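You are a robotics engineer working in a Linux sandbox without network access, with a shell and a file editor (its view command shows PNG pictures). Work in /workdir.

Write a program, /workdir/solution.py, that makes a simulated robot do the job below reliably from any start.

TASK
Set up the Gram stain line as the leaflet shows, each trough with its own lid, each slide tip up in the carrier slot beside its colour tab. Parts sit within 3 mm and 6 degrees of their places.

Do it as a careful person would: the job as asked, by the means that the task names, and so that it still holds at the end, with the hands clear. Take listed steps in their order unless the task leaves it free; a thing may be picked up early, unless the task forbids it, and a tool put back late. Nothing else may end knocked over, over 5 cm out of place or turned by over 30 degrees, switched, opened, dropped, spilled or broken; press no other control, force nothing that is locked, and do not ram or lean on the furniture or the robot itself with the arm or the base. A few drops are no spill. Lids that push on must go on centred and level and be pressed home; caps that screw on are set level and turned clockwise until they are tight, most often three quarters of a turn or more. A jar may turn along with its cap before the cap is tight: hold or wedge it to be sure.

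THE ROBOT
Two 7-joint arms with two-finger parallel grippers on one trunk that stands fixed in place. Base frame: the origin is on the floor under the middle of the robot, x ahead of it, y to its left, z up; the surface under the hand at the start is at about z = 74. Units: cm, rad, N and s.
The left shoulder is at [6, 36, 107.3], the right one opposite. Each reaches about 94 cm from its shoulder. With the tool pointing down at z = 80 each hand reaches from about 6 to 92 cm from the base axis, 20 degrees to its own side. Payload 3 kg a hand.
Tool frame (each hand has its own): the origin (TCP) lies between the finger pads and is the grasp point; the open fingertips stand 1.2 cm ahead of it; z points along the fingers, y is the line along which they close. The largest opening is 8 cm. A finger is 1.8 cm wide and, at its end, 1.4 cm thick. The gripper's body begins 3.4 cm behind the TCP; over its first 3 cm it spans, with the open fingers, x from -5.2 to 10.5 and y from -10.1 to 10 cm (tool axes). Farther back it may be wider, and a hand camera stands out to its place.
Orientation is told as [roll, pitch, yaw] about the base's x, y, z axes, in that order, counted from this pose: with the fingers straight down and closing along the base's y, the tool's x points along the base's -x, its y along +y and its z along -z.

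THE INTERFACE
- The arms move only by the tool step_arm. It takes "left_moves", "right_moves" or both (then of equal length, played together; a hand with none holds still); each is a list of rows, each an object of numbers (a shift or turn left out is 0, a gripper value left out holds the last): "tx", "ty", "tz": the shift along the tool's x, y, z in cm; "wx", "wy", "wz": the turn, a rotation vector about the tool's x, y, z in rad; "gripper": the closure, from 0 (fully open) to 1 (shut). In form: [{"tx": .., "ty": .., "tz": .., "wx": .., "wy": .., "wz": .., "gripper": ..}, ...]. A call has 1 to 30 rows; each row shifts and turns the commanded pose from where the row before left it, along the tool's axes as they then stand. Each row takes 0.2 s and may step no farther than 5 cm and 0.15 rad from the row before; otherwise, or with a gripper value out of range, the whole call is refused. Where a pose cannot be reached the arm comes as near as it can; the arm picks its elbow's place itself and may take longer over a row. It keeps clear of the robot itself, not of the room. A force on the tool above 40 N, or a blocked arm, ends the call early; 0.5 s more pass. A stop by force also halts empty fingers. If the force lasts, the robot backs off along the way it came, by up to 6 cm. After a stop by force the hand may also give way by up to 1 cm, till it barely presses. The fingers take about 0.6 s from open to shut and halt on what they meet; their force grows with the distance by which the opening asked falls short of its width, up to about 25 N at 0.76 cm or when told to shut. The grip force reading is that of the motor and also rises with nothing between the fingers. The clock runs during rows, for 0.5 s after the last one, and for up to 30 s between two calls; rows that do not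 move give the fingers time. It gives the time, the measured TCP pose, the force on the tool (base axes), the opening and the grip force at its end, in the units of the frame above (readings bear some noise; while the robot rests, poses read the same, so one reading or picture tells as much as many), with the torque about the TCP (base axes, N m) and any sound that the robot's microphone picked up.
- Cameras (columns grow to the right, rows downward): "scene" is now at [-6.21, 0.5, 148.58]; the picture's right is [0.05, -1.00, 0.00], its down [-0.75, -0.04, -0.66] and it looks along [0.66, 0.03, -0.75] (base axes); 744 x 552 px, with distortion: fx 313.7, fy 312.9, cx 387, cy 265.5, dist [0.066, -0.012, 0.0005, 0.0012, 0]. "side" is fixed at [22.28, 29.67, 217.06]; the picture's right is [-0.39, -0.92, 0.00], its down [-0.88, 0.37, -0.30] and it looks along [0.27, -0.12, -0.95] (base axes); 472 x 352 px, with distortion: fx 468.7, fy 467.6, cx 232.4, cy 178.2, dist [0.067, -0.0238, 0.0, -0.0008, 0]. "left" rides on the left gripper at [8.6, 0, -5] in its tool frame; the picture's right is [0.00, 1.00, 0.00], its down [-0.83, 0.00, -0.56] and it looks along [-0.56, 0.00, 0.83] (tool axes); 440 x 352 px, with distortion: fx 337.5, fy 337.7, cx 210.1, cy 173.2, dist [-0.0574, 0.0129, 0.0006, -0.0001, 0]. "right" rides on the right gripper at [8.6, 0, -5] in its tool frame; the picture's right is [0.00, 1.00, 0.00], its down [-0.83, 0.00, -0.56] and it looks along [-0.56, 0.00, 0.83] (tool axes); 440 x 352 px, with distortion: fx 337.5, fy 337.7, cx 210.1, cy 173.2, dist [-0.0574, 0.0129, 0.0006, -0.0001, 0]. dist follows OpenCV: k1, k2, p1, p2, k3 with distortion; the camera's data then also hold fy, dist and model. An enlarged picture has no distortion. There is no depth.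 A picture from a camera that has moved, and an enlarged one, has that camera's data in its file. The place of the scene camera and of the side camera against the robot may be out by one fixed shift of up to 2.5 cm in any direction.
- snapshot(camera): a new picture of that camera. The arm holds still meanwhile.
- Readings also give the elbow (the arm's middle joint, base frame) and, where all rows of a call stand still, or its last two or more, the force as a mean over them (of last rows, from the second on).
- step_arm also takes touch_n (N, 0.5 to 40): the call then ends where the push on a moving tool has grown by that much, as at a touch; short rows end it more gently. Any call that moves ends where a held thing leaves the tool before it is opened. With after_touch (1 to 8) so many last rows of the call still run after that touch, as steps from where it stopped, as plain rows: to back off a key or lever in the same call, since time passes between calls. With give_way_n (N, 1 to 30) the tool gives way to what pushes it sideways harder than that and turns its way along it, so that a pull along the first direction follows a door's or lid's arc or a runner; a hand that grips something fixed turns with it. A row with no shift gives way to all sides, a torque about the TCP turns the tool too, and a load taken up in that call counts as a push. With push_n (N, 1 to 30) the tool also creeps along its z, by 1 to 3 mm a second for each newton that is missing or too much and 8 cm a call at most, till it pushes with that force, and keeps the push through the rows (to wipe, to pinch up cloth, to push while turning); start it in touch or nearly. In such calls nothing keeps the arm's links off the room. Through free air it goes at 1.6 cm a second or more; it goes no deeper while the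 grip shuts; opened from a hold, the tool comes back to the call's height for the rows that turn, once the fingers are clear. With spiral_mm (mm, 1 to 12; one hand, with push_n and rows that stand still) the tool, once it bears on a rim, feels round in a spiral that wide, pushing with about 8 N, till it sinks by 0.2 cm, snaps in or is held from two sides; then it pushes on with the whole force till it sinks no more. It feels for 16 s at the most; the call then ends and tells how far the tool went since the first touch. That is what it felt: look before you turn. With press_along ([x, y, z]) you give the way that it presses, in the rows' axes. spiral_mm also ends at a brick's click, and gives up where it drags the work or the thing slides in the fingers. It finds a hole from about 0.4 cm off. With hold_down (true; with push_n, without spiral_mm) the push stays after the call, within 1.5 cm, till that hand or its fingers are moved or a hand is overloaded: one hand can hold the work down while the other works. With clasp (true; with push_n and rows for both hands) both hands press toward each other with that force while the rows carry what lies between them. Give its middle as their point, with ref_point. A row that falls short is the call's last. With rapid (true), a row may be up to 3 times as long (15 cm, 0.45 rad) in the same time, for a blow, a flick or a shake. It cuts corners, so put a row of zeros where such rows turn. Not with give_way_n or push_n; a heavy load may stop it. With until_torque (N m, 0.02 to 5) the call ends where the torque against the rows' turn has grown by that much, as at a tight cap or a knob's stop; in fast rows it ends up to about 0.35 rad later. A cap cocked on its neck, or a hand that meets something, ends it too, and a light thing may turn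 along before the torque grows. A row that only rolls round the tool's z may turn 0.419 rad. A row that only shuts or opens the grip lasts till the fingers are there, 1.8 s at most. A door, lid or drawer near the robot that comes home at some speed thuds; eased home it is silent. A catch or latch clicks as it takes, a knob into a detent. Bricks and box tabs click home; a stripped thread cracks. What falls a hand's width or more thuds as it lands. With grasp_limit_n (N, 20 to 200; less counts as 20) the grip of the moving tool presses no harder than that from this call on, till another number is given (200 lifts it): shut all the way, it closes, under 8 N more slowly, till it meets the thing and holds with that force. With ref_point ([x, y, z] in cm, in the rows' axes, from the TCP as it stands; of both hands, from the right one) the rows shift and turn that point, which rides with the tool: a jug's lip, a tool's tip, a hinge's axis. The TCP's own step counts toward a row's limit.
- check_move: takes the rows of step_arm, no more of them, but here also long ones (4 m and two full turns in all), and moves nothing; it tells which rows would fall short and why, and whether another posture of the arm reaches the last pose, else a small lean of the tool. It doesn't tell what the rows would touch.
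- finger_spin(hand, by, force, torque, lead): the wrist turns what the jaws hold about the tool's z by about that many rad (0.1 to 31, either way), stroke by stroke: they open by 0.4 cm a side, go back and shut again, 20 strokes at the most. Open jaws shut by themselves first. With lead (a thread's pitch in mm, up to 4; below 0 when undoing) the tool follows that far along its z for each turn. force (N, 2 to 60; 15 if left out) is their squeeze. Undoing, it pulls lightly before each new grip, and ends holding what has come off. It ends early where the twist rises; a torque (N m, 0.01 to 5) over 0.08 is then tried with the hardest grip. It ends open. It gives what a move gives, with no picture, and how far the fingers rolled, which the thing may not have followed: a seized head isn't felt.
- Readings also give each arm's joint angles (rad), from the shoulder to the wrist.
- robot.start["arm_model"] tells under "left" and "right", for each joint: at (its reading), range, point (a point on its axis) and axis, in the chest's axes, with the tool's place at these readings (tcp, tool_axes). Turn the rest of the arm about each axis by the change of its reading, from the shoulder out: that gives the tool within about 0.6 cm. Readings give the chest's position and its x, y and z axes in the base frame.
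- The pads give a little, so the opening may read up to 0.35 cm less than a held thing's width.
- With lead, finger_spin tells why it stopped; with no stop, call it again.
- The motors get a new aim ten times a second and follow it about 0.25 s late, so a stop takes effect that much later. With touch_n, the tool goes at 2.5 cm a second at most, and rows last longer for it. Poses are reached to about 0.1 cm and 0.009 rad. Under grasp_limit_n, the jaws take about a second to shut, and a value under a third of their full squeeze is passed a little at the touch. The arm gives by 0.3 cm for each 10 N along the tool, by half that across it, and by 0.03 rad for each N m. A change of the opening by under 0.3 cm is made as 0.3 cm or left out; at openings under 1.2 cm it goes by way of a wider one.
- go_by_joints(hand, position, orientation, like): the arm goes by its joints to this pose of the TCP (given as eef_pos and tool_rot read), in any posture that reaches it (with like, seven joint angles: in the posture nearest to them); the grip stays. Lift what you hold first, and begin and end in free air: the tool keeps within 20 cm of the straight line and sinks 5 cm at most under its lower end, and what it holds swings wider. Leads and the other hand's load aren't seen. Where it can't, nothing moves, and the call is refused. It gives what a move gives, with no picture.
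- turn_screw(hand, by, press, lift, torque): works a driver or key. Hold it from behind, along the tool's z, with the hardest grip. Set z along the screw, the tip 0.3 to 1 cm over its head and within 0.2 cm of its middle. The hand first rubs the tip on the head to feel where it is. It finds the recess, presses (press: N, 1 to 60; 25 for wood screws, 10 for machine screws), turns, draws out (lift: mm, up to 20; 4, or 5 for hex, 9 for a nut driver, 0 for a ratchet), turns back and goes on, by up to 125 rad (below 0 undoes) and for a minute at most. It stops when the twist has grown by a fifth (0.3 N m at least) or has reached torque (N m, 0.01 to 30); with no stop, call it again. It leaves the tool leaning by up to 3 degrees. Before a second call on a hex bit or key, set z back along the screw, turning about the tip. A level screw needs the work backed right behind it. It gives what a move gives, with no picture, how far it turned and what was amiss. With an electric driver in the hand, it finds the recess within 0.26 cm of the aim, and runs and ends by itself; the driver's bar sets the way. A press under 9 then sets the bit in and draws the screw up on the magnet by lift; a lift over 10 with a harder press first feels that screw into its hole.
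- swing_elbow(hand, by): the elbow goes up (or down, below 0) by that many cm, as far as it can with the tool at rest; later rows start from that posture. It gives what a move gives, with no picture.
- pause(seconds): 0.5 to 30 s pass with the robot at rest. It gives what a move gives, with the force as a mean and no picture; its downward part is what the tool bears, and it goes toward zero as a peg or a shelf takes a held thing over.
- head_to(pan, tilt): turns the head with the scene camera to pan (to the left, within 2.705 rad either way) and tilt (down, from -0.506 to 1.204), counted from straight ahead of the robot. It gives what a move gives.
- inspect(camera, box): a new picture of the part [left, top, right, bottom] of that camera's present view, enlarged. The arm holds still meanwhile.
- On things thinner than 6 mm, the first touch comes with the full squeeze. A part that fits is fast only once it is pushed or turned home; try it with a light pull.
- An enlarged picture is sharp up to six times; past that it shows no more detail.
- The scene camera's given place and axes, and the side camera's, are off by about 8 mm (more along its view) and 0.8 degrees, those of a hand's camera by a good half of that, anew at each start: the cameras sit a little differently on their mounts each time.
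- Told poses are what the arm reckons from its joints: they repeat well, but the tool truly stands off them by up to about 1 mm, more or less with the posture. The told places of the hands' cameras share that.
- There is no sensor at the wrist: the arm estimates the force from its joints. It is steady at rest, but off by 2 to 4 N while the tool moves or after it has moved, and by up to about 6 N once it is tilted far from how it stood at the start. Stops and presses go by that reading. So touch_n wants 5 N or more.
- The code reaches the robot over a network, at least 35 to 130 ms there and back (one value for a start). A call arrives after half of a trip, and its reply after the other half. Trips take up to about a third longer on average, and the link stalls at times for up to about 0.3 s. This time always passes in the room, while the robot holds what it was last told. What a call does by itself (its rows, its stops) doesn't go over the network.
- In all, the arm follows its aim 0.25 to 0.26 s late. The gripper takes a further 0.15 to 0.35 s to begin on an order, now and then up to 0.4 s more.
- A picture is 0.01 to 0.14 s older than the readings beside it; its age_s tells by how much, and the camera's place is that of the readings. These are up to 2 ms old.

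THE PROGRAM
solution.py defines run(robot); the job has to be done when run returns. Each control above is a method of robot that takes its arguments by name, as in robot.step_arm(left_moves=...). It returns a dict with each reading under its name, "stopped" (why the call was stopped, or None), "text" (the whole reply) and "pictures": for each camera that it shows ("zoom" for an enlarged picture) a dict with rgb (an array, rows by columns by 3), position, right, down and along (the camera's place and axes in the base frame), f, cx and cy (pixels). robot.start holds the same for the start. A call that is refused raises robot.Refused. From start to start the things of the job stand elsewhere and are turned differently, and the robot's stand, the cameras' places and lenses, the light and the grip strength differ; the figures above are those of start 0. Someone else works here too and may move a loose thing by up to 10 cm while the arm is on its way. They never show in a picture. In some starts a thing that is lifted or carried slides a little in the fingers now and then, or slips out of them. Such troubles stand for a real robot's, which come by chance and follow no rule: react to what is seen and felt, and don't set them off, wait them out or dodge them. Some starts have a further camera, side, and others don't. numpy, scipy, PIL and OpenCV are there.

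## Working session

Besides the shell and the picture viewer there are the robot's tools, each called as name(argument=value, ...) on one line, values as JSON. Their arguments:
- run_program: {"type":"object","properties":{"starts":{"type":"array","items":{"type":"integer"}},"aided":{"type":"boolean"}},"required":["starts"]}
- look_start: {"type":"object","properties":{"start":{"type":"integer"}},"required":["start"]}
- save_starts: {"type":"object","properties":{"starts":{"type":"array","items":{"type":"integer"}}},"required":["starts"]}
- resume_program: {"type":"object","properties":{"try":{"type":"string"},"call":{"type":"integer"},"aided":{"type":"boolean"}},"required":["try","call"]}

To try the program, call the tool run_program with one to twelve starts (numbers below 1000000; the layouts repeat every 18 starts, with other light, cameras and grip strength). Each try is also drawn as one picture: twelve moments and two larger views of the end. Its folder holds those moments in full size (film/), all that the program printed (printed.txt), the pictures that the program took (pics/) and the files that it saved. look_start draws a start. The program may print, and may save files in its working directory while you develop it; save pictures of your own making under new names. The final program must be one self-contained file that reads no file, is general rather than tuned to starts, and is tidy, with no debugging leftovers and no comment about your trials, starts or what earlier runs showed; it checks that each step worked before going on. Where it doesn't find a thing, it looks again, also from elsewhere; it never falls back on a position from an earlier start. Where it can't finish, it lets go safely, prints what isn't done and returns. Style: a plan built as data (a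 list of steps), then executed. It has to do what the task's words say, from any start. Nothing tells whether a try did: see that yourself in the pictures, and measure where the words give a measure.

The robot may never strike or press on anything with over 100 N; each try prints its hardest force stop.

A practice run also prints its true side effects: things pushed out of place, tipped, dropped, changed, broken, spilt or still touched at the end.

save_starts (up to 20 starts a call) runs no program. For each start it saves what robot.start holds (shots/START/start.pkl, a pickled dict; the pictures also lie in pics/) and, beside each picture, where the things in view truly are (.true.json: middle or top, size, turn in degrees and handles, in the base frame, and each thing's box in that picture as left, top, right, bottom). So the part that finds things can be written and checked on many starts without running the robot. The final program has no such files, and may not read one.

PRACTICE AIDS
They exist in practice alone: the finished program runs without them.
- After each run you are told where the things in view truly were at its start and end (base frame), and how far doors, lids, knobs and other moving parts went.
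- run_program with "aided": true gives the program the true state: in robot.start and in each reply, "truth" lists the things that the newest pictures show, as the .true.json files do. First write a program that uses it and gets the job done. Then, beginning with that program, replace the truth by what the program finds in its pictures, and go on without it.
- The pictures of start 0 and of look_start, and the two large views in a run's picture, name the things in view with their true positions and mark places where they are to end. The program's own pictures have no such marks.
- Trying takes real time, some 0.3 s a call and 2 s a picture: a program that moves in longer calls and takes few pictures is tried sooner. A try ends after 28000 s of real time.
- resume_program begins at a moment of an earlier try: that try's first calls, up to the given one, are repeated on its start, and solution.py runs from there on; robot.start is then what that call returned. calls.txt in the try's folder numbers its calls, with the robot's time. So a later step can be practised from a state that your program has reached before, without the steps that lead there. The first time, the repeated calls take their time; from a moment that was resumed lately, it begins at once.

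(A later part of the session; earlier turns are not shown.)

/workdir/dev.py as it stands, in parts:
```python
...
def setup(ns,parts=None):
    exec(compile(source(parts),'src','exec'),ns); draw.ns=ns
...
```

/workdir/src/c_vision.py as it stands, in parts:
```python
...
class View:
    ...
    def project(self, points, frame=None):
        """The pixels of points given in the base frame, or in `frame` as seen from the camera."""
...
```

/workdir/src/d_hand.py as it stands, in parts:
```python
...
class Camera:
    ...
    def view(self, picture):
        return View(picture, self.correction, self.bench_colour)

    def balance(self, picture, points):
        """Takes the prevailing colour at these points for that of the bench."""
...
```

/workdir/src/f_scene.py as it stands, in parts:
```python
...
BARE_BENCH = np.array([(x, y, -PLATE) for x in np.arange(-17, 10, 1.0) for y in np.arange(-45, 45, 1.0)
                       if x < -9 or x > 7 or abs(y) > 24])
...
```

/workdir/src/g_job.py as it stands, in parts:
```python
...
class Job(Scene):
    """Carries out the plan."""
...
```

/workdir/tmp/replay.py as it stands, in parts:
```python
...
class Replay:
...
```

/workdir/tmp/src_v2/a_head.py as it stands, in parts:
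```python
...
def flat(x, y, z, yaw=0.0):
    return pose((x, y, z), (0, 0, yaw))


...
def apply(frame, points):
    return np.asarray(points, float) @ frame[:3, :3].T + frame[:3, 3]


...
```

```bash
cd /workdir && cat src/f_*.py
```

```text
# ---------------------------------------------------------------- the bench

TIP_COLOURS = ["white", "orange", "yellow", "blue", "pink", "green"]
# Views of the rack for a hand's camera: how far toward the hand's side it looks, distance, yaw and pitch.
RACK_VIEWS = [(0, 44, 0, 0.1), (8, 24, 0, -0.35), (8, 24, 1.1, 0), (8, 24, 0, 0.4), (8, 24, -1.1, 0), (2, 19, 0, 0)]
# Points of bare bench and the middles of the patches in which parts are looked for, in the rack's frame.
BARE_BENCH = np.array([(x, y, -PLATE) for x in np.arange(-17, 10, 1.0) for y in np.arange(-45, 45, 1.0)
                       if x < -9 or x > 7 or abs(y) > 24])
PATCHES = [[(x, y) for x in (-11, 8, 27) for y in (side - 18, side, side + 18)] for side in (44, 0, -44)]


class Scene:
    """The robot, and what it knows of the bench."""

    def __init__(self, robot):
        self.robot = robot
        self.hands = [Hand(robot, "left"), Hand(robot, "right")]
        self.head = Camera()
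        self.overview = robot.start["pictures"]["scene"]
        self.rack = self.stand = self.leaflet = None
        self.parts = {}

    def level(self):
        return self.rack[2, 3] - PLATE if self.rack is not None else BENCH_HEIGHT

    def things(self, without=None):
        """Shape and pose of all that is known to stand on the bench."""
        known = [(RACK, self.rack), (RACK_PLATE, self.rack), (STAND, self.stand), (LEAFLET, self.leaflet)]
        known += [(part.shape, part.place) for part in self.parts.values() if part is not without]
        return [(shape, place) for shape, place in known if place is not None]

    def clearance(self, shape, place, without=None):
        return min([gap(shape, place, *thing) for thing in self.things(without)], default=3.0)

    def route(self, hand, start, end, load=None, held=None):
        """The two corners of the lowest way from start to end that passes clear over everything."""
        bodies = [(hand.shape(), np.eye(4))]
        floor = self.level() + 9
        if load is not None:
            bodies.append((load.shape, held))
            floor = 1 + max([highest(part.shape, part.place) for part in self.parts.values() if part is not load
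                             and part.place is not None and not part.seated and not part.is_slide],
                            default=self.level() + 1)
        for rise in range(20):
            corners = [raised(tool, max(0, rise + floor - min(lowest(shape, tool @ offset) for shape, offset in bodies)))
                       for tool in (start, end)]
            if all(min(self.clearance(shape, tool @ offset, load), lowest(shape, tool @ offset) - self.level()) > 0.99
                   for tool in hand.leg(*corners, 2.0) for shape, offset in bodies):
                break
        return corners

    def travel(self, hand, end, opening=None):
        """Takes an empty hand to a pose above the things, with the other hand out of its way."""
        self.park_all(but=hand)
        hand.move(self.route(hand, hand.aim, end) + [end], opening=opening)
        hand.raise_elbow()

    def park(self, hand):
        if np.linalg.norm(hand.aim - hand.rest) > 1:
            hand.move(self.route(hand, hand.aim, hand.rest) + [hand.rest], opening=FULL_OPENING)
            hand.raise_elbow()

    def park_all(self, but=None):
        for hand in self.hands:
            if hand is not but:
                self.park(hand)

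    def look(self, hand):
        view = hand.camera.view(hand.picture())
        view.things = self.things() + [(Shape(finger_blocks(hand.opening)), hand.aim)]
        return view

    def zoom(self, points):
        """An enlarged picture from the head that holds these points."""
        whole = self.head.view(self.overview)
        pixels = whole.project(points)
        low = pixels.min(0).clip(0, whole.size - 41)
        high = pixels.max(0).clip(low + 40, whole.size - 1)
        return self.robot.inspect(camera="scene", box=[int(edge) for edge in (*low, *high)])["pictures"]["zoom"]

    def watch(self, frame, half_x, half_y, height):
        """A view from the head of the space that stands on this rectangle."""
        box = list(itertools.product((-half_x, half_x), (-half_y, half_y), (0, height)))
        view = self.head.view(self.zoom(apply(frame, box)))
        view.things = self.things()
        return view

    def turn_head(self, pan):
        self.robot.head_to(pan=float(pan), tilt=self.robot.start["head pan, tilt"][1])
        self.overview = self.robot.snapshot(camera="scene")["pictures"]["scene"]

    def find_rack(self):
        """Finds the rack roughly with the head, which turns from side to side if need be, and then faces it."""
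        for pan in (0, 0.6, -0.6):
            self.turn_head(pan)
            middle = flat(0, 0, 0, pan) @ flat(55, 0, BENCH_HEIGHT + PLATE)
            self.head.balance(self.overview, apply(middle, BARE_BENCH))
            place, score = match(self.head.view(self.overview), RACK, pose(middle[:3, 3]), 35, span(0.5, 0.05), 0.3)
            self.head.balance(self.overview, apply(place, BARE_BENCH))
            view = self.watch(place, 14, 30, 2)
            place, score = match(view, RACK, place, 9, span(0.06, 0.015), 0.25)
            if score * settle(view, RACK, place, (1.5, 1.5, 1.5, 0.015, 0.015, 0.03), (8, 6, 4, 3, 2))[1] > 0.15:
                self.rack = place
                self.turn_head(np.arctan2(place[1, 3], place[0, 3]))
                return
        raise Trouble("the rack was not found")

    def calibrate(self, hand, first):
        """Finds how a hand's camera sits by looking at the rack from several sides. The first hand also places the rack."""
        pictures = []
        for aside, distance, yaw, pitch in RACK_VIEWS:
            tool = hand.facing(apply(self.rack, (0, aside * hand.side, 0)), distance, yaw_of(self.rack) + yaw, pitch)
            if np.isfinite(hand.strain(tool)) and hand.can_follow([tool]):
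                self.travel(hand, tool)
                pictures.append(hand.picture())
                if len(pictures) == 1:
                    hand.camera.balance(pictures[0], apply(self.rack, BARE_BENCH))
                    if first:
                        self.rack = match(hand.camera.view(pictures[0]), RACK, self.rack, 7, span(0.06, 0.015), 0.25)[0]
                        hand.camera.balance(pictures[0], apply(self.rack, BARE_BENCH))
        views = [hand.camera.view(picture) for picture in pictures]
        for view in views:
            view.things = [(Shape(finger_blocks(hand.opening)), view.told @ inv(CAMERA_MOUNT))]
        rack_spread = (1.5, 1.5, 0.1, 0.02) if first else (0.15, 0.15, 0.05, 0.003)
        values, shares = fit([(view, RACK, lambda v, view=view: (view.told @ nudge(v), self.rack @ flat(*v[6:])))
                              for view in views], (0.5, 0.5, 0.6, 0.012, 0.012, 0.012, *rack_spread), (16, 10, 6, 4, 3, 2))
        if len(views) < 3 or np.median(shares) < 0.5:
            raise Trouble(f"the {hand.name} camera could not be calibrated")
        hand.camera.correction = nudge(values)
        if first:
            self.rack = self.rack @ flat(*values[6:])
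        self.park(hand)

    def calibrate_head(self):
        view = self.watch(self.rack, 16, 30, 2)
        apparent = match(view, RACK, self.rack, 7, span(0.06, 0.015), 0.25)[0]
        rough = inv(view.told) @ self.rack @ inv(apparent) @ view.told
        view.pose = view.told @ rough
        values, _ = fit([(view, RACK, lambda v: (view.told @ rough @ nudge(v), self.rack))],
                        (1.5, 1.5, 1.5, 0.015, 0.015, 0.015), (6, 4, 3, 2))
        self.head.correction = rough @ nudge(values)
        self.head.balance(self.overview, apply(self.rack, BARE_BENCH))

    def find_stand(self):
        """Finds the slide stand and the leaflet, and reads the colours of the tabs and of the slides."""
        behind = at_height(self.rack @ flat(14, 0, 0), self.level())
        view = self.watch(behind @ flat(14, 0, 0), 20, 36, 24)
        leaflet, score = match(view, LEAFLET, behind @ flat(10, 0, 0) @ LEAFLET_LEAN, 18, span(0.4, 0.05), 0.8)
        if score > 0.3:
            upright = leaflet @ inv(LEAFLET_LEAN)
            self.leaflet = track(view, LEAFLET, leaflet, (0.8, 0.8, 0, 0, 0.02, 0.04), upright)[0]
        view = self.watch(behind @ flat(-4, 0, 0), 14, 27, 8)
        stand = match(view, STAND, behind, 10, span(0.3, 0.03), 0.3)[0]
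        stand, share = settle(view, STAND, stand, (0.4, 0.4, 0, 0, 0, 0.02), (6, 4, 2))
        dots = np.array(list(itertools.product((-0.2, 0, 0.2), (-0.6, 0, 0.6))))
        tabs = [apply(self.rack, [(x + a, TAB_ROW + b, 1.0) for a, b in dots]) for x in SLOTS]
        tips = [apply(stand, [(0, y + b, SLIDE_FOOT + 6.5 + a) for a, b in dots]) for y in HOLDERS]
        (tab_colours, tab_likeness), (tip_colours, tip_likeness) = (read_colours(view, patches, TIP_COLOURS)
                                                                    for patches in (tabs, tips))
        if min(share, tab_likeness, tip_likeness) < 0.25:
            raise Trouble("the slide stand or the colour tabs could not be made out")
        self.stand = stand
        return tab_colours, tip_colours

    def regions(self):
        return [[at_height(self.rack @ flat(x, y, 0), self.level()) for x, y in patches] for patches in PATCHES]

    def survey(self):
        """Looks over the whole bench with the head for the parts, as they stand at first."""
        regions = [(self.watch(middles[4], 30, 30, 6), middles) for middles in self.regions()]
        for part in self.parts.values():
            if part.place is None:
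                finds = []
                for view, middles in regions:
                    view.things = self.things()
                    finds.append(search(view, part.shape, middles, 10))
                place, merit = max(finds, key=lambda find: find[1])
                part.lost = merit < 0.3
                part.place = None if part.lost else place

    def peer(self, target, distance, turns):
        """Views of a point from the nearer hand's camera, with the wrist turned this far from its easy yaw."""
        hand = min(self.hands, key=lambda hand: np.linalg.norm(hand.shoulder - target))
        views = []
        for turn in turns:
            tools = [hand.facing(target, distance, hand.easy_yaw(pose(target)) + turn, pitch) for pitch in (0, -0.3, 0.3)]
            for tool in tools:
                if (np.isfinite(hand.strain(tool)) and self.clearance(gripper_shape(FULL_OPENING), tool) > 2
                        and hand.can_follow([tool])):
                    self.travel(hand, tool, FULL_OPENING)
                    views.append(self.look(hand))
                    break
        return views

    def outlooks(self, part):
        """Yields views in which to look for a part, each with the middles of the patches to be searched in it."""
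        if part.place is not None:
            self.park_all()
            middle = flat(*part.place[:2, 3], self.level())
            yield self.watch(middle, 20, 20, 8), [middle @ flat(x, y, 0) for x in (-6, 6) for y in (-6, 6)]
        for middles in self.regions():
            self.park_all()
            yield self.watch(middles[4], 30, 30, 6), middles
        for middles in self.regions():
            for view in self.peer(middles[1][:3, 3] + (10, 0, 0), 48, (0,)):
                yield view, middles

    def examine(self, part, lead, guesses):
        """Looks from all round at the place of a lead, to tell how a part lies there. Returns its pose, or None."""
        shape, target = part.shape, (lead @ part.shape.middle)[:3, 3]
        views = self.peer(target, 25, (-2, -0.7, 0.7, 2))
        for view in views:
            view.things = [thing for thing in view.things if thing[0] is not shape]
        return self.identify(views, part, target, guesses) if len(views) > 1 else None

    def identify(self, views, part, target, guesses):
        """Finds the pose of a part that may lie any way up, and lean on other things."""
        shape, leads = part.shape, []
        for rest in part.rests[:3] if not part.is_slide else ():
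            places = [match(view, shape, flat(*target[:2], self.level() + height) @ rest, 8, span(1.5, 0.2), 0.4)[0]
                      for view in views for height in (0, 1.6, 7)]
            places.sort(key=lambda place: -sum(rate(view, shape, place, place[None], 8)[0] for view in views))
            leads += places[:2]
        finds = [align(views, shape, guess, (0.3, 0.3, 0.3, 0.03, 0.03, 0.03)) for guess in guesses]
        if max([share for _, share in finds], default=0) < 0.8:
            finds += [align(views, shape, lead, (0.6, 0.6, 0.6, 0.2, 0.2, 0.12), 10) for lead in leads]
        place, share = max(finds, key=lambda find: find[1])
        if len(part.rests) > 1:
            # The outline of a box does not tell which of its faces is the top.
            rolls = np.arange(4) * np.pi / 2 if part.step.kind == "carrier" else (0, np.pi)
            options = [place @ shape.middle @ pose(turn=(roll, 0, 0)) @ inv(shape.middle) for roll in rolls]
            details = [unevenness(views, shape, option) for option in options]
            place = options[int(np.argmax([0.02 if detail is None else detail for detail in details]))]
            place, share = align(views, shape, place, (0.3, 0.3, 0.3, 0.04, 0.04, 0.04))
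        return place if share > 0.5 else None

    def find_again(self, part, seat):
        """Looks for a part near where it was last, then over the whole bench. Returns its pose."""
        guesses, tried = ([] if part.place is None else [part.place]), []
        for lead in self.leads(part, seat):
            if all(np.linalg.norm(lead[:2, 3] - other[:2, 3]) > 4 for other in tried):
                tried.append(lead)
                place = self.examine(part, lead, guesses + [lead, seat])
                if place is not None:
                    flattened = part.flattened(place, self.level())
                    return place if flattened is None else flattened
        raise Trouble("it was not found")

    def leads(self, part, seat):
        """Yields rough poses at which a lost part may be, the likeliest first."""
        last = [] if part.place is None else [part.place]
        if part.is_slide or last and np.linalg.norm(part.place[:3, 3] - seat[:3, 3]) < 2:
            yield from last + [seat]
        for view, middles in self.outlooks(part) if not part.is_slide else ():
            view.things = self.things(part)
            place, score = max((match(view, part.shape, middle @ rest, 10, span(1.5, 0.25), 0.5)
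                                for middle in middles for rest in part.rests[:3]), key=lambda found: found[1])
            if score > 0.3:
                yield place
            yield from last
            last = []
```

```bash
cd /workdir && cat src/g_*.py devtail.py
```

```text
# ---------------------------------------------------------------- handling

LOOK_BACK = 8.0
ATTEMPTS = 8
ROUNDS = 3
# How a load may shift between the pads: mostly down, and round the line along which they close.
HOLD_SPREAD = (0.1, 0.06, 0.4, 0.008, 0.02, 0.008)

Transfer = namedtuple("Transfer", "hand grip goal")


class Job(Scene):
    """Carries out the plan."""

    def prepare(self):
        self.park_all()
        self.find_rack()
        for hand in self.hands:
            self.calibrate(hand, first=hand is self.hands[0])
        self.calibrate_head()
        tab_colours, tip_colours = self.find_stand()
        self.parts = {(step.kind, step.colour): Part(step) for step in make_plan(tab_colours)}
        for colour, y in zip(tip_colours, HOLDERS):
            self.parts["slide", colour].place = self.stand @ flat(0, y, SLIDE_FOOT)
        self.survey()

    def goal(self, part):
        """Where a part belongs. The slides follow the carrier, which has some play in the pan."""
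        if not part.is_slide:
            return self.rack @ part.step.seat
        carrier = self.parts[part.step.after]
        return turned_like(carrier.place, self.rack) @ inv(carrier.step.seat) @ part.step.seat

    def crowding(self, part, place, grip):
        """How tight it is for the gripper to take or leave a part at this pose: infinite if there is no room."""
        tool = place @ grip.tcp
        way = [backed(tool, distance) for distance in (0, 2.5, 5, LOOK_BACK)]
        fingers = Shape(finger_blocks(grip.width + part.kind.room))
        finger_gap = min(self.clearance(fingers, frame, part) for frame in way[:2])
        if finger_gap < 0.1 or lowest(fingers, tool) < self.level() + 0.15:
            return np.inf
        palm_gap = min(gap(PALM, tool, part.shape, place), lowest(PALM, tool) - self.level(),
                       *(self.clearance(PALM, frame, part) for frame in way))
        if palm_gap < 0.35:
            return np.inf
        return float(ramp(finger_gap, 0.8, 0.1) + 2 * ramp(palm_gap, 1.5, 0.35))

    def transfers(self, part, origin, goals, grips):
        """Yields the ways in which one hand can take a part from origin to one of the goals, the best first."""
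        queue, at_origin = [], {}
        for hand, grip in itertools.product(self.hands, grips):
            take = origin @ grip.tcp
            effort = grip.cost + hand.effort(take) + 0.3 * sum(earlier is grip for earlier in part.tried)
            for goal in goals if np.isfinite(effort) else ():
                leave = goal @ grip.tcp
                cost = effort + hand.effort(leave)
                if np.isfinite(cost):
                    winding = abs(hand.coordinates(take)[5] - hand.coordinates(leave)[5])
                    camera_beyond = leave[:3, 0] @ self.rack[:3, 0] > 0.5
                    cost += 0.1 * winding + camera_beyond * (6 if part.is_slide else 0.7)
                    queue.append((cost, len(queue), False, Transfer(hand, grip, goal)))
        heapq.heapify(queue)
        while queue:
            cost, number, complete, transfer = heapq.heappop(queue)
            if complete:
                yield transfer
                continue
            if id(transfer.grip) not in at_origin:
                at_origin[id(transfer.grip)] = self.crowding(part, origin, transfer.grip)
            cost += at_origin[id(transfer.grip)]
            cost += self.crowding(part, transfer.goal, transfer.grip) if np.isfinite(cost) else 0
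            if np.isfinite(cost):
                heapq.heappush(queue, (cost, number, True, transfer))

    def choose(self, part, transfers):
        """The first of the transfers that the arm can really follow, or None."""
        for transfer in itertools.islice(transfers, 30):
            hand, grip, goal = transfer
            self.park_all(but=hand)
            take, leave = part.place @ grip.tcp, goal @ grip.tcp
            waypoints = self.route(hand, hand.aim, backed(take, LOOK_BACK))[1:] + [take]
            if hand.can_follow(waypoints + self.route(hand, take, leave, part, inv(grip.tcp)) + [leave]):
                return transfer
        return None

    def free_spots(self, part, seat):
        """Frames on bare bench near a part, within reach of a hand that also reaches the seat. Each comes in its free yaws."""
        self.park_all()
        view = self.watch(self.rack, 24, 56, 0)
        footprint = [(x, y, 0) for x in span(6.5, 0.8) for y in span(4, 0.8)]
        middles = [at_height(self.rack @ flat(x, y, 0), self.level()) for x in (-14, -7, 0, 7) for y in span(48, 4)]
        groups = []
        for middle in sorted(middles, key=lambda middle: np.linalg.norm(middle[:2, 3] - part.place[:2, 3])):
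            if len(groups) < 8 and any(hand.reaches(middle) and hand.reaches(seat) for hand in self.hands):
                spots = [middle @ flat(0, 0, 0, yaw) for yaw in np.arange(6) * np.pi / 6]
                spots = [spot for spot in spots if self.clearance(part.shape, spot, part) > 2 and np.quantile(
                    contrast(view.sample(view.project(apply(spot, footprint)), 1.5), np.ones(3)), 0.97) < 0.35]
                groups += [spots + [spot @ HALF_TURN for spot in spots]] if spots else []
        return sum(groups, [])

    def detour(self, part, seat):
        """A transfer to a free spot, on which the part is nearer to upright or easier to take on from; or None."""
        spots, every = self.free_spots(part, seat), part.kind.grips
        grips = [grip for grip in every if tilt_of(part.place @ grip.tcp @ DOWN) < MOST_LEAN
                 and np.isfinite(self.crowding(part, part.place, grip))]
        for number, rest in enumerate(part.rests[:part.nearest_rest(part.place)[0] + 1]):
            verdicts = {}

            def leads_on(transfer):
                if id(transfer.goal) not in verdicts:
                    spot = transfer.goal @ inv(rest)
                    onward = [spot @ flat(0, 0, 0, yaw) @ better for yaw in span(np.pi, np.pi / 2)[1:]
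                              for better in part.rests[:number]] or [seat, seat @ HALF_TURN]
                    verdicts[id(transfer.goal)] = any(self.transfers(part, transfer.goal, onward, every))
                return verdicts[id(transfer.goal)]

            goals = [spot @ rest @ side for spot in spots for side in (np.eye(4), HALF_TURN)[:1 + bool(number)]]
            transfer = self.choose(part, filter(leads_on, self.transfers(part, part.place, goals, grips)))
            if transfer:
                return transfer
        return None

    def measure(self, view, part):
        """The pose of a part that should be near the place that is known for it."""
        flattened = part.flattened(part.place, self.level())
        if part.is_slide:
            place, share = track(view, part.shape, part.place, (0.2, 0.2, 0.1, 0.015, 0.04, 0.03))
        elif flattened is None:
            place, share = track(view, part.shape, part.place, (0.2, 0.2, 0.12, 0.02, 0.02, 0.02))
        else:
            starts = [flattened, match(view, part.shape, flattened, 2.5, span(0.15, 0.03), 0.15)[0]]
            place, share = max((track(view, part.shape, start, (0.3, 0.3, 0.06, 0.002, 0.002, 0.03))
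                                for start in starts), key=lambda found: found[1])
        if share < 0.5:
            raise Trouble("it is not where it was")
        return place

    def pick(self, hand, part, grip):
        """Takes hold of a part. Returns False if it has been moved so far that the grip must be chosen anew."""
        self.travel(hand, backed(part.place @ grip.tcp, LOOK_BACK), grip.width + part.kind.room)
        expected, part.place = part.place, self.measure(self.look(hand), part)
        shift = inv(expected) @ part.place
        if np.linalg.norm(shift[:3, 3]) > 1.5 or np.linalg.norm(turn_of(shift)) > 0.12:
            return False
        tool = part.place @ grip.tcp
        if hand.feel([backed(tool, LOOK_BACK - 1.5), tool]):
            if np.linalg.norm(hand.aim[:3, 3] - tool[:3, 3]) > 0.5:
                raise Trouble("the hand met something on its way down")
            hand.move([backed(hand.aim, 0.2)])
        hand.grip(0, grasp_limit_n=part.kind.squeeze)
        if not max(grip.width - 0.45, 0.1) < hand.opening < grip.width + 0.3:
            raise Trouble("the fingers did not close on it")
        self.take_up(hand, part, grip)
        return True

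    def take_up(self, hand, part, grip):
        """Measures how a part sits in the fingers that have closed on it, before it is lifted."""
        view = self.look(hand)
        if part.is_slide:
            place = self.measure(view, part)
        else:
            # The pads have centred the part between them and turned it square to them.
            off = inv(hand.aim) @ part.place @ grip.tcp
            place = hand.aim @ pose(off[:3, 3] * (1, 0, 1), turn_of(off) * (0, 1, 0)) @ inv(grip.tcp)
            place, share = settle(view, part.shape, place, (0.1, 0.05, 0.06, 0.004, 0.004, 0.006), pivot=hand.aim)
            if share < 0.5 and outline(view, part.shape, place).worth.sum() > 12:
                raise Trouble("it has moved from where it was")
        hand.origin, hand.held = place, inv(hand.aim) @ place
        hand.load, part.place, part.seated = part, None, False

    def check_hold(self, hand):
        """Measures how the load has shifted in the fingers. Returns the view, in which the load is now known."""
        view, shape = self.look(hand), hand.load.shape
        place = hand.aim @ hand.held
        if outline(view, shape, place).worth.sum() > 12:
            pivot = flat(*hand.aim[:3, 3], np.arctan2(-hand.aim[0, 1], hand.aim[1, 1]))
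            seen, share = track(view, shape, place, HOLD_SPREAD, pivot)
            if share < 0.5:
                seen, share = track(view, shape, place, np.multiply(HOLD_SPREAD, (6, 1, 2, 1, 7, 1)), pivot)
            if share < 0.5:
                raise Trouble("it is not seen in the hand")
            if displacement(view, shape, place, seen) > 2.5:
                hand.held = inv(hand.aim) @ seen
        view.things.append((shape, hand.aim @ hand.held))
        return view

    def drift(self, view, part):
        """How far what is to bear a part is seen to stand from its reckoned place, as a motion in the base frame."""
        pivot = pose(self.goal(part)[:3, 3])
        if part.is_slide:
            carrier = self.parts[part.step.after]
            bearers, spread = [(carrier.shape, carrier.place)], (0.2, 0.25, 0.05, 0.02)
        else:
            bearers, spread = [(RACK, self.rack)], (0.15, 0.15, 0.05, 0.002)
            bearers += [(other.shape, other.place) for other in self.parts.values() if other.seated
                        and other is not part and other.step.kind in ("trough", "drip pan")]
        values, _ = fit([(view, shape, lambda v, place=place: (view.pose, pivot @ flat(*v) @ inv(pivot) @ place))
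                         for shape, place in bearers], spread, (10, 6, 3, 2))
        return pivot @ flat(*values) @ inv(pivot)

    def carry(self, hand, goal):
        """Carries the load to above a pose, and looks how it has fared."""
        corners = self.route(hand, hand.aim, goal @ inv(hand.held), hand.load, hand.held)
        hand.move(corners, 3.5)
        self.check_hold(hand)
        return at_height(goal, (corners[1] @ hand.held)[2, 3])

    def insert(self, hand, goal):
        """Lowers the load into its seat, lined up with what the hand's camera shows of both."""
        part, aside = hand.load, np.eye(4)
        hover = part.kind.entry + 0.7
        if hand.feel([place @ inv(hand.held) for place in (self.carry(hand, goal), raised(goal, hover))]):
            raise Trouble("it met something above its place")
        for _ in range(8):
            seat = aside @ self.drift(self.check_hold(hand), part) @ goal
            above, home = (raised(seat, height) @ inv(hand.held) for height in (hover, -0.4))
            off = inv(seat) @ hand.aim @ hand.held
            if np.linalg.norm(off[:2, 3]) > 0.3 or np.linalg.norm(turn_of(off)) > 0.025:
                hand.move([above], 1)
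                continue
            hand.feel([above, above, home], 0.25)
            if not part.is_slide and (hand.measured @ hand.held - seat)[2, 3] > 0.2:
                hand.feel_round()
                self.check_hold(hand)
            reached = hand.measured @ hand.held
            if reached[2, 3] - seat[2, 3] < min(0.42 * part.kind.entry, 0.5) and tilt_of(reached) < 0.05:
                return
            # A part that hangs on the rim leans away from it.
            if tilt_of(reached) > 0.035:
                aside = pose((*0.25 * unit(reached[:2, 2]), 0)) @ aside
            hand.move([raised(hand.aim, hover + seat[2, 3] - lowest(part.shape, reached))], 1)
        raise Trouble("it does not go into its place")

    def set_down(self, hand, goal):
        """Carries the load to a pose, and lowers it there till it stands."""
        if not hand.feel([place @ inv(hand.held) for place in (self.carry(hand, goal), raised(goal, 0.8))]):
            hand.feel([raised(goal, -0.3) @ inv(hand.held)], 0.25)

    def release(self, hand, part):
        if hand.load is part:
            part.place, hand.load = hand.measured @ hand.held, None
        hand.grip(min(hand.opening + part.kind.room, FULL_OPENING))
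        hand.move([backed(hand.aim, LOOK_BACK)], 2.5)

    def note_place(self, part, seat, place):
        """Notes whether a part that was seen at this pose sits in the seat that was seen with it."""
        part.seated, part.place, part.lost = part.fits(seat, place), place, False
        if part.seated:
            error = inv(seat) @ turned_like(place, seat) if part.step.kind == "carrier" else np.eye(4)
            part.place = self.goal(part) @ flat(*error[:2, 3], 0, yaw_of(error))

    def inspect_seat(self, view, part):
        """Measures a part that was just let go against its seat. If it seems amiss it counts as lost."""
        seat = self.drift(view, part) @ self.goal(part)
        spread = (0.1, 0.1, 0.15, 0.02, 0.04, 0.03) if part.is_slide else (0.15, 0.15, 0.15, 0.02, 0.02, 0.02)
        place, share = track(view, part.shape, seat, spread)
        if share > 0.6 and part.fits(seat, place):
            self.note_place(part, seat, place)
        else:
            part.lost = True

    def attempt(self, part):
        """One try at bringing a part to its place, or a stage nearer to it."""
        seat = self.goal(part)
        if part.lost:
            self.note_place(part, seat, self.find_again(part, seat))
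            if part.seated:
                return
        direct = self.choose(part, self.transfers(part, part.place, [seat, seat @ HALF_TURN], part.kind.grips))
        transfer = direct or not part.is_slide and self.detour(part, seat)
        if not transfer:
            raise Trouble("no hand can take it to its place")
        hand, grip, goal = transfer
        self.busy = hand
        if not self.pick(hand, part, grip):
            return
        part.tried.append(grip)
        if direct:
            self.insert(hand, goal)
        else:
            self.set_down(hand, goal)
        self.release(hand, part)
        if direct:
            self.inspect_seat(self.look(hand), part)

    def recover(self, hand, part):
        """After a trouble: puts back what the hand still holds, and leaves it empty and clear of the things."""
        if hand.load is part and hand.opening > 0.05:
            try:
                hand.raise_elbow()
                self.set_down(hand, hand.origin)
            except Trouble:
                if hand.opening > 0.05:
                    hand.feel([raised(hand.aim, self.level() - lowest(part.shape, hand.aim @ hand.held))])
        self.release(hand, part)
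        part.lost = True

    def do_step(self, part):
        for _ in range(ATTEMPTS):
            self.busy = None
            try:
                self.attempt(part)
            except Trouble as trouble:
                print(f"{part.name}: {trouble}")
                if self.busy is None:
                    part.lost = True
                    return
                self.recover(self.busy, part)
            if part.seated:
                return

    def review(self):
        """Looks over the rack with the head. A part that does not show in its seat counts as lost."""
        self.park_all()
        view = self.watch(self.rack, 9, 24, 10)
        for part in self.parts.values():
            if part.seated and outline(view, part.shape, part.place).worth.sum() > 12:
                if settle(view, part.shape, part.place, (0.15, 0.15, 0.15, 0.01, 0.01, 0.01))[1] < 0.4:
                    part.seated, part.lost = False, True

    def execute(self):
        self.prepare()
        for _ in range(ROUNDS):
            for part in self.parts.values():
                if not part.seated and (part.step.after is None or self.parts[part.step.after].seated):
                    self.do_step(part)
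            self.review()
            if all(part.seated for part in self.parts.values()):
                return


def run(robot):
    job = Job(robot)
    job.execute()
    missing = [part.name for part in job.parts.values() if not part.seated]
    print("Not done: " + ", ".join(missing) if missing else "The stain line is set up.")


# ================================================================ dev hooks
import pickle as _pk, os as _os, time as _tm, traceback as _tb
from PIL import Image as _I, ImageDraw as _D
np.set_printoptions(precision=2, suppress=True, linewidth=200)
_S = dict(n=0, clock=0, pic=0, t0=_tm.time(), rec=[])
def _log(*a):
    with open('log.txt', 'a') as f: print('%5.1f' % _S['clock'], *a, file=f)
def _pp(T):
    if T is None: return 'None'
    e = Rotation.from_matrix(T[:3, :3]).as_euler('xyz'); return '[%.2f %.2f %.2f|%.3f %.3f %.3f]' % (*T[:3, 3], *e)
def _true(p):
    c = p.step.colour; t = _S.get('T', {}).get({'trough': c + ' stain trough', 'lid': c + ' trough lid', 'drip pan': 'drip pan', 'carrier': 'slide carrier', 'slide': c + '-tipped slide'}[p.step.kind])
    return 'TRUE %s yaw %s tilt %s z %s' % (t['centre'], t.get('yaw'), t.get('tilt'), t.get('foot_top_z')) if t else ''
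class _Proxy:
    def __init__(s, r): s._r = r; s.start = r.start; s.Refused = r.Refused
    def __getattr__(s, name):
        def call(**kw):
            rep = getattr(s._r, name)(**kw); _S['n'] += 1
            _S['clock'] = rep.get('clock', _S['clock'])
            for t in rep.get('truth', ()): _S.setdefault('T', {})[t['name']] = t
            with open('rec.pk', 'ab') as f: _pk.dump((name, kw, rep), f)
            if name == 'step_arm':
                h = 'left' if 'left_moves' in kw else 'right'
                _log('  #%d' % _S['n'], h[0], len(kw[h + '_moves']), {k: v for k, v in kw.items() if 'moves' not in k} or '', rep[h + '_eef_pos'], rep[h + '_tool_rot'], 'F', rep[h + '_force'], 'o', rep[h + '_opening'], (rep['stopped'] or '').split('): ')[-1][:32], [k + str(v)[:80] for k, v in rep.items() if 'out of reach' in k] or '', [str(v) for k, v in rep.items() if 'sound' in k or 'hear' in k] or '')
            elif name == 'swing_elbow': _log('  #%d swing' % _S['n'], rep[kw['hand'] + '_elbow'], rep[kw['hand'] + '_joint angles'])
            elif name == 'check_move' and 'short' in rep['text']: _log('  #%d check' % _S['n'], rep['text'])
            return rep
        return call
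def _draw(view, items, tag):
    im = np.clip(view.rgb * 150, 0, 255); I = _I.fromarray((255 * (im / 255) ** 0.8).astype(np.uint8)); d = _D.Draw(I)
    for sh, pl in items:
        line = outline(view, sh, pl)
        if len(line.points):
            for u, v in view.project(apply(pl, line.points)): d.point([u + .5, v + .5], fill=(0, 255, 0))
    if view.size[0] == 440: I = I.rotate(180)
    _D.Draw(I).text((2, 2), '%d %s' % (_S['n'], tag), fill=(255, 255, 0)); _os.makedirs('ov', exist_ok=True)
    _S['pic'] += 1; I.save('ov/%03d_%03d_%s.jpg' % (_S['n'], _S['pic'], tag), quality=88)
_track, _settle, _fit, _align = track, settle, fit, align
def track(view, shape, place, spread, pivot=None):
    r = _track(view, shape, place, spread, pivot); pv = flat(*place[:3, 3], yaw_of(place)) if pivot is None else pivot
    _log('    track', shape.colour, _pp(inv(pv) @ r[0] @ inv(place) @ pv), '%.2f' % r[1]); _draw(view, [(shape, r[0])], 'track'); return r
def settle(view, shape, place, spread, reaches=(4, 3, 2), pivot=None):
    r = _settle(view, shape, place, spread, reaches, pivot)
    if view.size[0] == 440 or len(shape.blocks) > 5 or spread[0] == 0.15: _log('    settle', shape.colour, _pp(r[0]), '%.2f' % r[1]); _draw(view, [(shape, r[0])], 'settle')
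    return r
def fit(sights, spread, reaches=(5, 3, 2), start=None):
    r = _fit(sights, spread, reaches, start)
    if len(spread) != 6 or spread[0] == 1.5: _log('    fit', np.array2string(r[0], precision=3), np.array(r[1]))
    return r
def _tag(job, sh):
    for n in ('RACK', 'RACK_PLATE', 'STAND', 'LEAFLET'):
        if sh is globals()[n]: return n
    for k, p in job.parts.items():
        if p.shape is sh: return k
    return float(2 * abs(sh.highs[0, 1]))
def _dumpview(job, v): return dict({k: getattr(v, k) for k in ('told', 'pose', 'focal', 'centre', 'distortion', 'size')}, rgb=v.rgb.astype(np.float16), things=[(_tag(job, sh), pl) for sh, pl in v.things])
def _truth(p):
    c = p.step.colour; return _S.get('T', {}).get({'trough': c + ' stain trough', 'lid': c + ' trough lid', 'drip pan': 'drip pan', 'carrier': 'slide carrier', 'slide': c + '-tipped slide'}[p.step.kind])
_identify = Scene.identify
def identify(self, views, part, target, guesses):
    t = _tm.process_time(); r = _identify(self, views, part, target, guesses)
    _pk.dump(dict(views=[_dumpview(self, v) for v in views], key=(part.step.kind, part.step.colour), target=target, guesses=guesses, truth=_truth(part), result=r, rack=self.rack), open('id_%03d.pk' % _S['n'], 'wb'))
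    _log('IDENT', part.name, len(views), 'target', target, r is not None and ((r @ part.shape.middle)[:3, 3], 'tilt %.0f' % np.degrees(tilt_of(r))), _true(part), '(%.0fs)' % (_tm.process_time() - t))
    return r
Scene.identify = identify
def _wrap(cls, name, show=None):
    f = getattr(cls, name)
    def g(self, *a, **k):
        t = _tm.process_time(); r = f(self, *a, **k)
        _log(name, *[x.name for x in a if hasattr(x, 'name')], show(self, r, *a) if show else '', '(%.1fs)' % (_tm.process_time() - t)); return r
    setattr(cls, name, g)
_wrap(Scene, 'find_rack', lambda s, r: _pp(s.rack)); _wrap(Scene, 'calibrate', lambda s, r, h: (_pp(s.rack), h.camera.bench_colour))
_wrap(Scene, 'find_stand', lambda s, r: (r, _pp(s.stand), _pp(s.leaflet)))
_wrap(Scene, 'survey', lambda s, r: [p.name for p in s.parts.values() if p.lost]); _wrap(Scene, 'find_again', lambda s, r, *a: _pp(r)); _wrap(Job, 'review', lambda s, r: [p.name for p in s.parts.values() if not p.seated]); _wrap(Job, 'free_spots', lambda s, r, *a: len(r))
_wrap(Job, 'choose', lambda s, r, *a: r and (r.hand.name, r.grip.width, _pp(r.goal @ r.grip.tcp @ DOWN), _pp(a[0].place @ r.grip.tcp @ DOWN)))
_wrap(Job, 'inspect_seat', lambda s, r, v, p: (p.seated, _pp(p.place))); _wrap(Job, 'detour'); _wrap(Job, 'recover')
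_wrap(Job, 'pick', lambda s, r, h, p, g: (r, _pp(h.origin), _true(p))); _wrap(Job, 'check_hold', lambda s, r, h: (_pp(h.aim @ h.held), _true(h.load)))
_wrap(Job, 'release', lambda s, r, h, p: (_pp(p.place), _true(p)))
CHAOS = 0
if CHAOS:
    _carry = Job.carry
    def carry(self, hand, goal):
        part = hand.load; rng = _S.setdefault('rng', np.random.default_rng(int(abs(self.robot.start['left_eef_pos'][0]) * 1000)))
        if not hasattr(part, 'dropped') and not part.is_slide:
            part.dropped = True
            if rng.random() < {'trough': .6, 'lid': .25, 'drip pan': .6, 'carrier': .9}[part.step.kind]:
                a, b = self.route(hand, hand.aim, goal @ inv(hand.held), hand.load, hand.held)
                d = np.linalg.norm(a[:2, 3] - b[:2, 3]); f = min(rng.uniform(2, 16) / d, .85)
                ca, cb = hand.coordinates(a), hand.coordinates(b)
                c = ca + f * (cb - ca); c[2] += 1; c[3:5] += rng.uniform(-1, 1, 2) * (.45, .2) * (part.step.kind != 'lid'); e = c + (cb - ca) * min(7 / d, 1 - f) * (1, 1, 0, 0, 0, 1)
                hand.move([a, tool_pose(*c)], 3.5)
                poses = [tool_pose(*(c + k / 3 * (e - c))) for k in (1, 2, 3)]
                try: hand.play(hand.leg(hand.aim, tool_pose(*e), 3.5) + [tool_pose(*e)], opening=min(8, hand.opening + 1.5))
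                except Trouble: pass
                hand.grip(0)
                _log('CHAOS', part.name); raise Trouble('dropped on purpose')
        return _carry(self, hand, goal)
    Job.carry = carry
    _plan = make_plan
    _do = Job.do_step
    def do_step(self, part):
        if part.is_slide: part.seated = True; part.shape = Shape([block(.01, .01, 0, .01)] + slide_shape('blue').blocks) if 0 else part.shape
        else: _do(self, part)
    Job.do_step = do_step
_run = run
def run(robot):
    _pk.dump(robot.start, open('rec.pk', 'wb'))
    try: _run(_Proxy(robot))
    except Exception: print(_tb.format_exc()); _log(_tb.format_exc())
    print('clock', _S['clock'], 'real %.0f' % (_tm.time() - _S['t0']), 'calls', _S['n'])
```

```bash
cd /workdir && cat tmp/a6.py && cat dev.py && ls runs | tail -20 && ls runs/010* | head -30
```

```text
from tmp.replay import *
setup(globals())
for run in ['010_start%d'%s for s in (3,4,5,6,7,8,9,10,11,12,13,14)]:
    R=rec(run); j=Job(Replay(run)); k=[i for i,r in enumerate(R) if r[0]=='snapshot'][0]
    j.overview=R[k][2]['pictures']['scene']; j.robot.n=k
    middle=flat(55,0,74.5); j.head.balance(j.overview,apply(middle,BARE_BENCH))
    place,s0=match(j.head.view(j.overview),RACK,middle,35,span(.5,.05),.3); j.head.balance(j.overview,apply(place,BARE_BENCH))
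    v=j.watch(place,14,30,2); place,sc=match(v,RACK,place,9,span(.06,.015),.25); p2,sh=settle(v,RACK,place,(1.5,1.5,1.5,.015,.015,.03),(8,6,4,3,2))
    print(run,'%.2f %.2f %.2f'%(s0,sc,sh),place[:3,3],p2[:3,3],R[0][2]['head pan, tilt'])
"""offline helpers"""
import glob,pickle,json,os,sys,time
import numpy as np
from PIL import Image, ImageDraw
def source(parts=None):
    return ''.join(open(f).read() for f in sorted(glob.glob('/workdir/src/*.py')) if parts is None or os.path.basename(f)[0] in parts)
def draw(view,items,scale=2,gain=1.0,flip=False,crop=None):
    """items: (shape, place[, colour])"""
    g=draw.ns
    im=np.clip(view.rgb*150,0,255); im=(255*(im/255)**(1/gain)).astype(np.uint8)
    I=Image.fromarray(im).resize((im.shape[1]*scale,im.shape[0]*scale),Image.BICUBIC); d=ImageDraw.Draw(I)
    for it in items:
        line=g['outline'](view,it[0],it[1])
        if len(line.points)==0: continue
        px=(view.project(g['apply'](it[1],line.points))+0.5)*scale-0.5
        for (u,v),f in zip(px,line.faint): d.ellipse([u-.8,v-.8,u+.8,v+.8],fill=it[2] if len(it)>2 else (255,255,0) if f else (0,255,0))
    if crop: I=I.crop([c*scale for c in crop])
    return I.rotate(180) if flip else I
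def cat(ims,out='/workdir/tmp/m0.png',cols=None):
    cols=cols or len(ims); w=max(i.width for i in ims);h=max(i.height for i in ims)
    M=Image.new('RGB',(w*cols,h*((len(ims)+cols-1)//cols)))
    for k,i in enumerate(ims): M.paste(i,((k%cols)*w,(k//cols)*h))
    M.save(out)
def load(run,n): return pickle.load(open(glob.glob(f'/workdir/runs/{run}*/{n}.pkl')[0],'rb'))
def setup(ns,parts=None):
    exec(compile(source(parts),'src','exec'),ns); draw.ns=ns
np.set_printoptions(precision=3,suppress=True,linewidth=160)
def fitdims(ns,views,build,d0,dsig,locate,xsig,reaches,x0=None,verbose=True):
    """joint fit of dims and pose parameters; locate(x,view)->(camera,place)"""
    outline,find_edges,inv=ns['outline'],ns['find_edges'],ns['inv']
    d=np.array(d0,float); x=np.zeros(len(xsig)) if x0 is None else np.array(x0,float); dsig=np.array(dsig,float); xsig=np.array(xsig,float)
    fd=np.flatnonzero(dsig); fx=np.flatnonzero(xsig)
    for reach in reaches:
        sh=build(d); shs=[build(d+1e-6*np.eye(len(d))[k]) for k in fd]
        J=[];r=[];w=[];per=[]
        for v in views:
            cam,pl=locate(x,v); v.pose=cam
            line=outline(v,sh,pl); seen=inv(cam)@pl
            if len(line.points)==0: continue
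            found,n,wt=find_edges(v,line,seen,reach)
            res=lambda P,s: ((v.project(P,s)-found)*n).sum(1)
            r0=res(line.points,seen); cols=[]
            for s2 in shs:
                l2=outline(v,s2,pl)
                cols.append((res(l2.points,seen)-r0)/1e-6 if len(l2.points)==len(r0) else 0*r0)
            for k in fx:
                c2,p2=locate(x+1e-6*np.eye(len(x))[k],v); cols.append((res(line.points,inv(c2)@p2)-r0)/1e-6)
            Jv=np.column_stack(cols); Jv[np.abs(Jv)>3000]=0
            J.append(Jv); r.append(r0); w.append(wt); per.append((np.median(np.abs(r0[wt>0.3])) if (wt>0.3).any() else 9))
        J=np.vstack(J); r=np.concatenate(r); w=np.concatenate(w)
        st=1/np.r_[dsig[fd],xsig[fx]]**2; cur=np.r_[(d-d0)[fd],x[fx]]; dl=np.zeros(len(st))
        for sc in (.5*reach,.35*reach,.25*reach,.25*reach):
            W=w/(1+((r+J@dl)/sc)**2); H=(J.T*W)@J+np.diag(st)
            dl=-np.linalg.solve(H,(J.T*W)@r+st*cur)
        d[fd]+=dl[:len(fd)]; x[fx]+=dl[len(fd):]
    if verbose: print('dims',d,'\n sd ',np.sqrt(np.diag(np.linalg.inv(H)))[:len(fd)],'\n x',x,'\n med',np.array(per))
    for v in views: v.pose=locate(x,v)[0]
    return d,x
def truth(s):
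    T={}
    for f in glob.glob(f'/workdir/shots/{s}/pics/*.true.json'):
        for t in json.load(open(f))['things']: T[t['name']]=t
    return T
def start(s): return pickle.load(open(f'/workdir/shots/{s}/start.pkl','rb'))
def rec(run):
    f=open(glob.glob(f'/workdir/runs/{run}*/rec.pk')[0],'rb'); out=[('start',{},pickle.load(f))]
    while True:
        try: out.append(pickle.load(f))
        except EOFError: return out
003_start0
004_start0
005_start0
006_start0
007_start0
008_start0
009_start1
009_start2
010_start10
010_start11
010_start12
010_start13
010_start14
010_start3
010_start4
010_start5
010_start6
010_start7
010_start8
010_start9
runs/010_start10:
calls.txt
film
film.png
log.txt
ov
pics
printed.txt
rec.pk
solution.py

runs/010_start11:
calls.txt
film
film.png
log.txt
ov
pics
printed.txt
rec.pk
solution.py

runs/010_start12:
calls.txt
film
film.png
log.txt
ov
pics
printed.txt
```

```bash
cd /workdir && cat > tmp/a7.py <<'E'
from tmp.replay import *
setup(globals())
ims=[]
for run in ['010_start5','010_start6']:
    R=rec(run); j=Job(Replay(run)); k=[i for i,r in enumerate(R) if r[0]=='snapshot'][0]
    j.overview=R[k][2]['pictures']['scene']; j.robot.n=k
    middle=flat(55,0,74.5); j.head.balance(j.overview,apply(middle,BARE_BENCH))
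    print(j.head.bench_colour, R[k][2]['head pan, tilt'] if 'head pan, tilt' in R[k][2] else '')
    v=j.head.view(j.overview)
    I=Image.fromarray(j.overview['rgb']); d=ImageDraw.Draw(I)
    for u,w in v.project(apply(middle,BARE_BENCH)): d.point((u,w),fill=(255,0,0))
    ims.append(I)
cat(ims)
E
./py tmp/a7.py
```

```text
[33.008 41.074 55.531] 
[22.545 28.525 41.146] 
```

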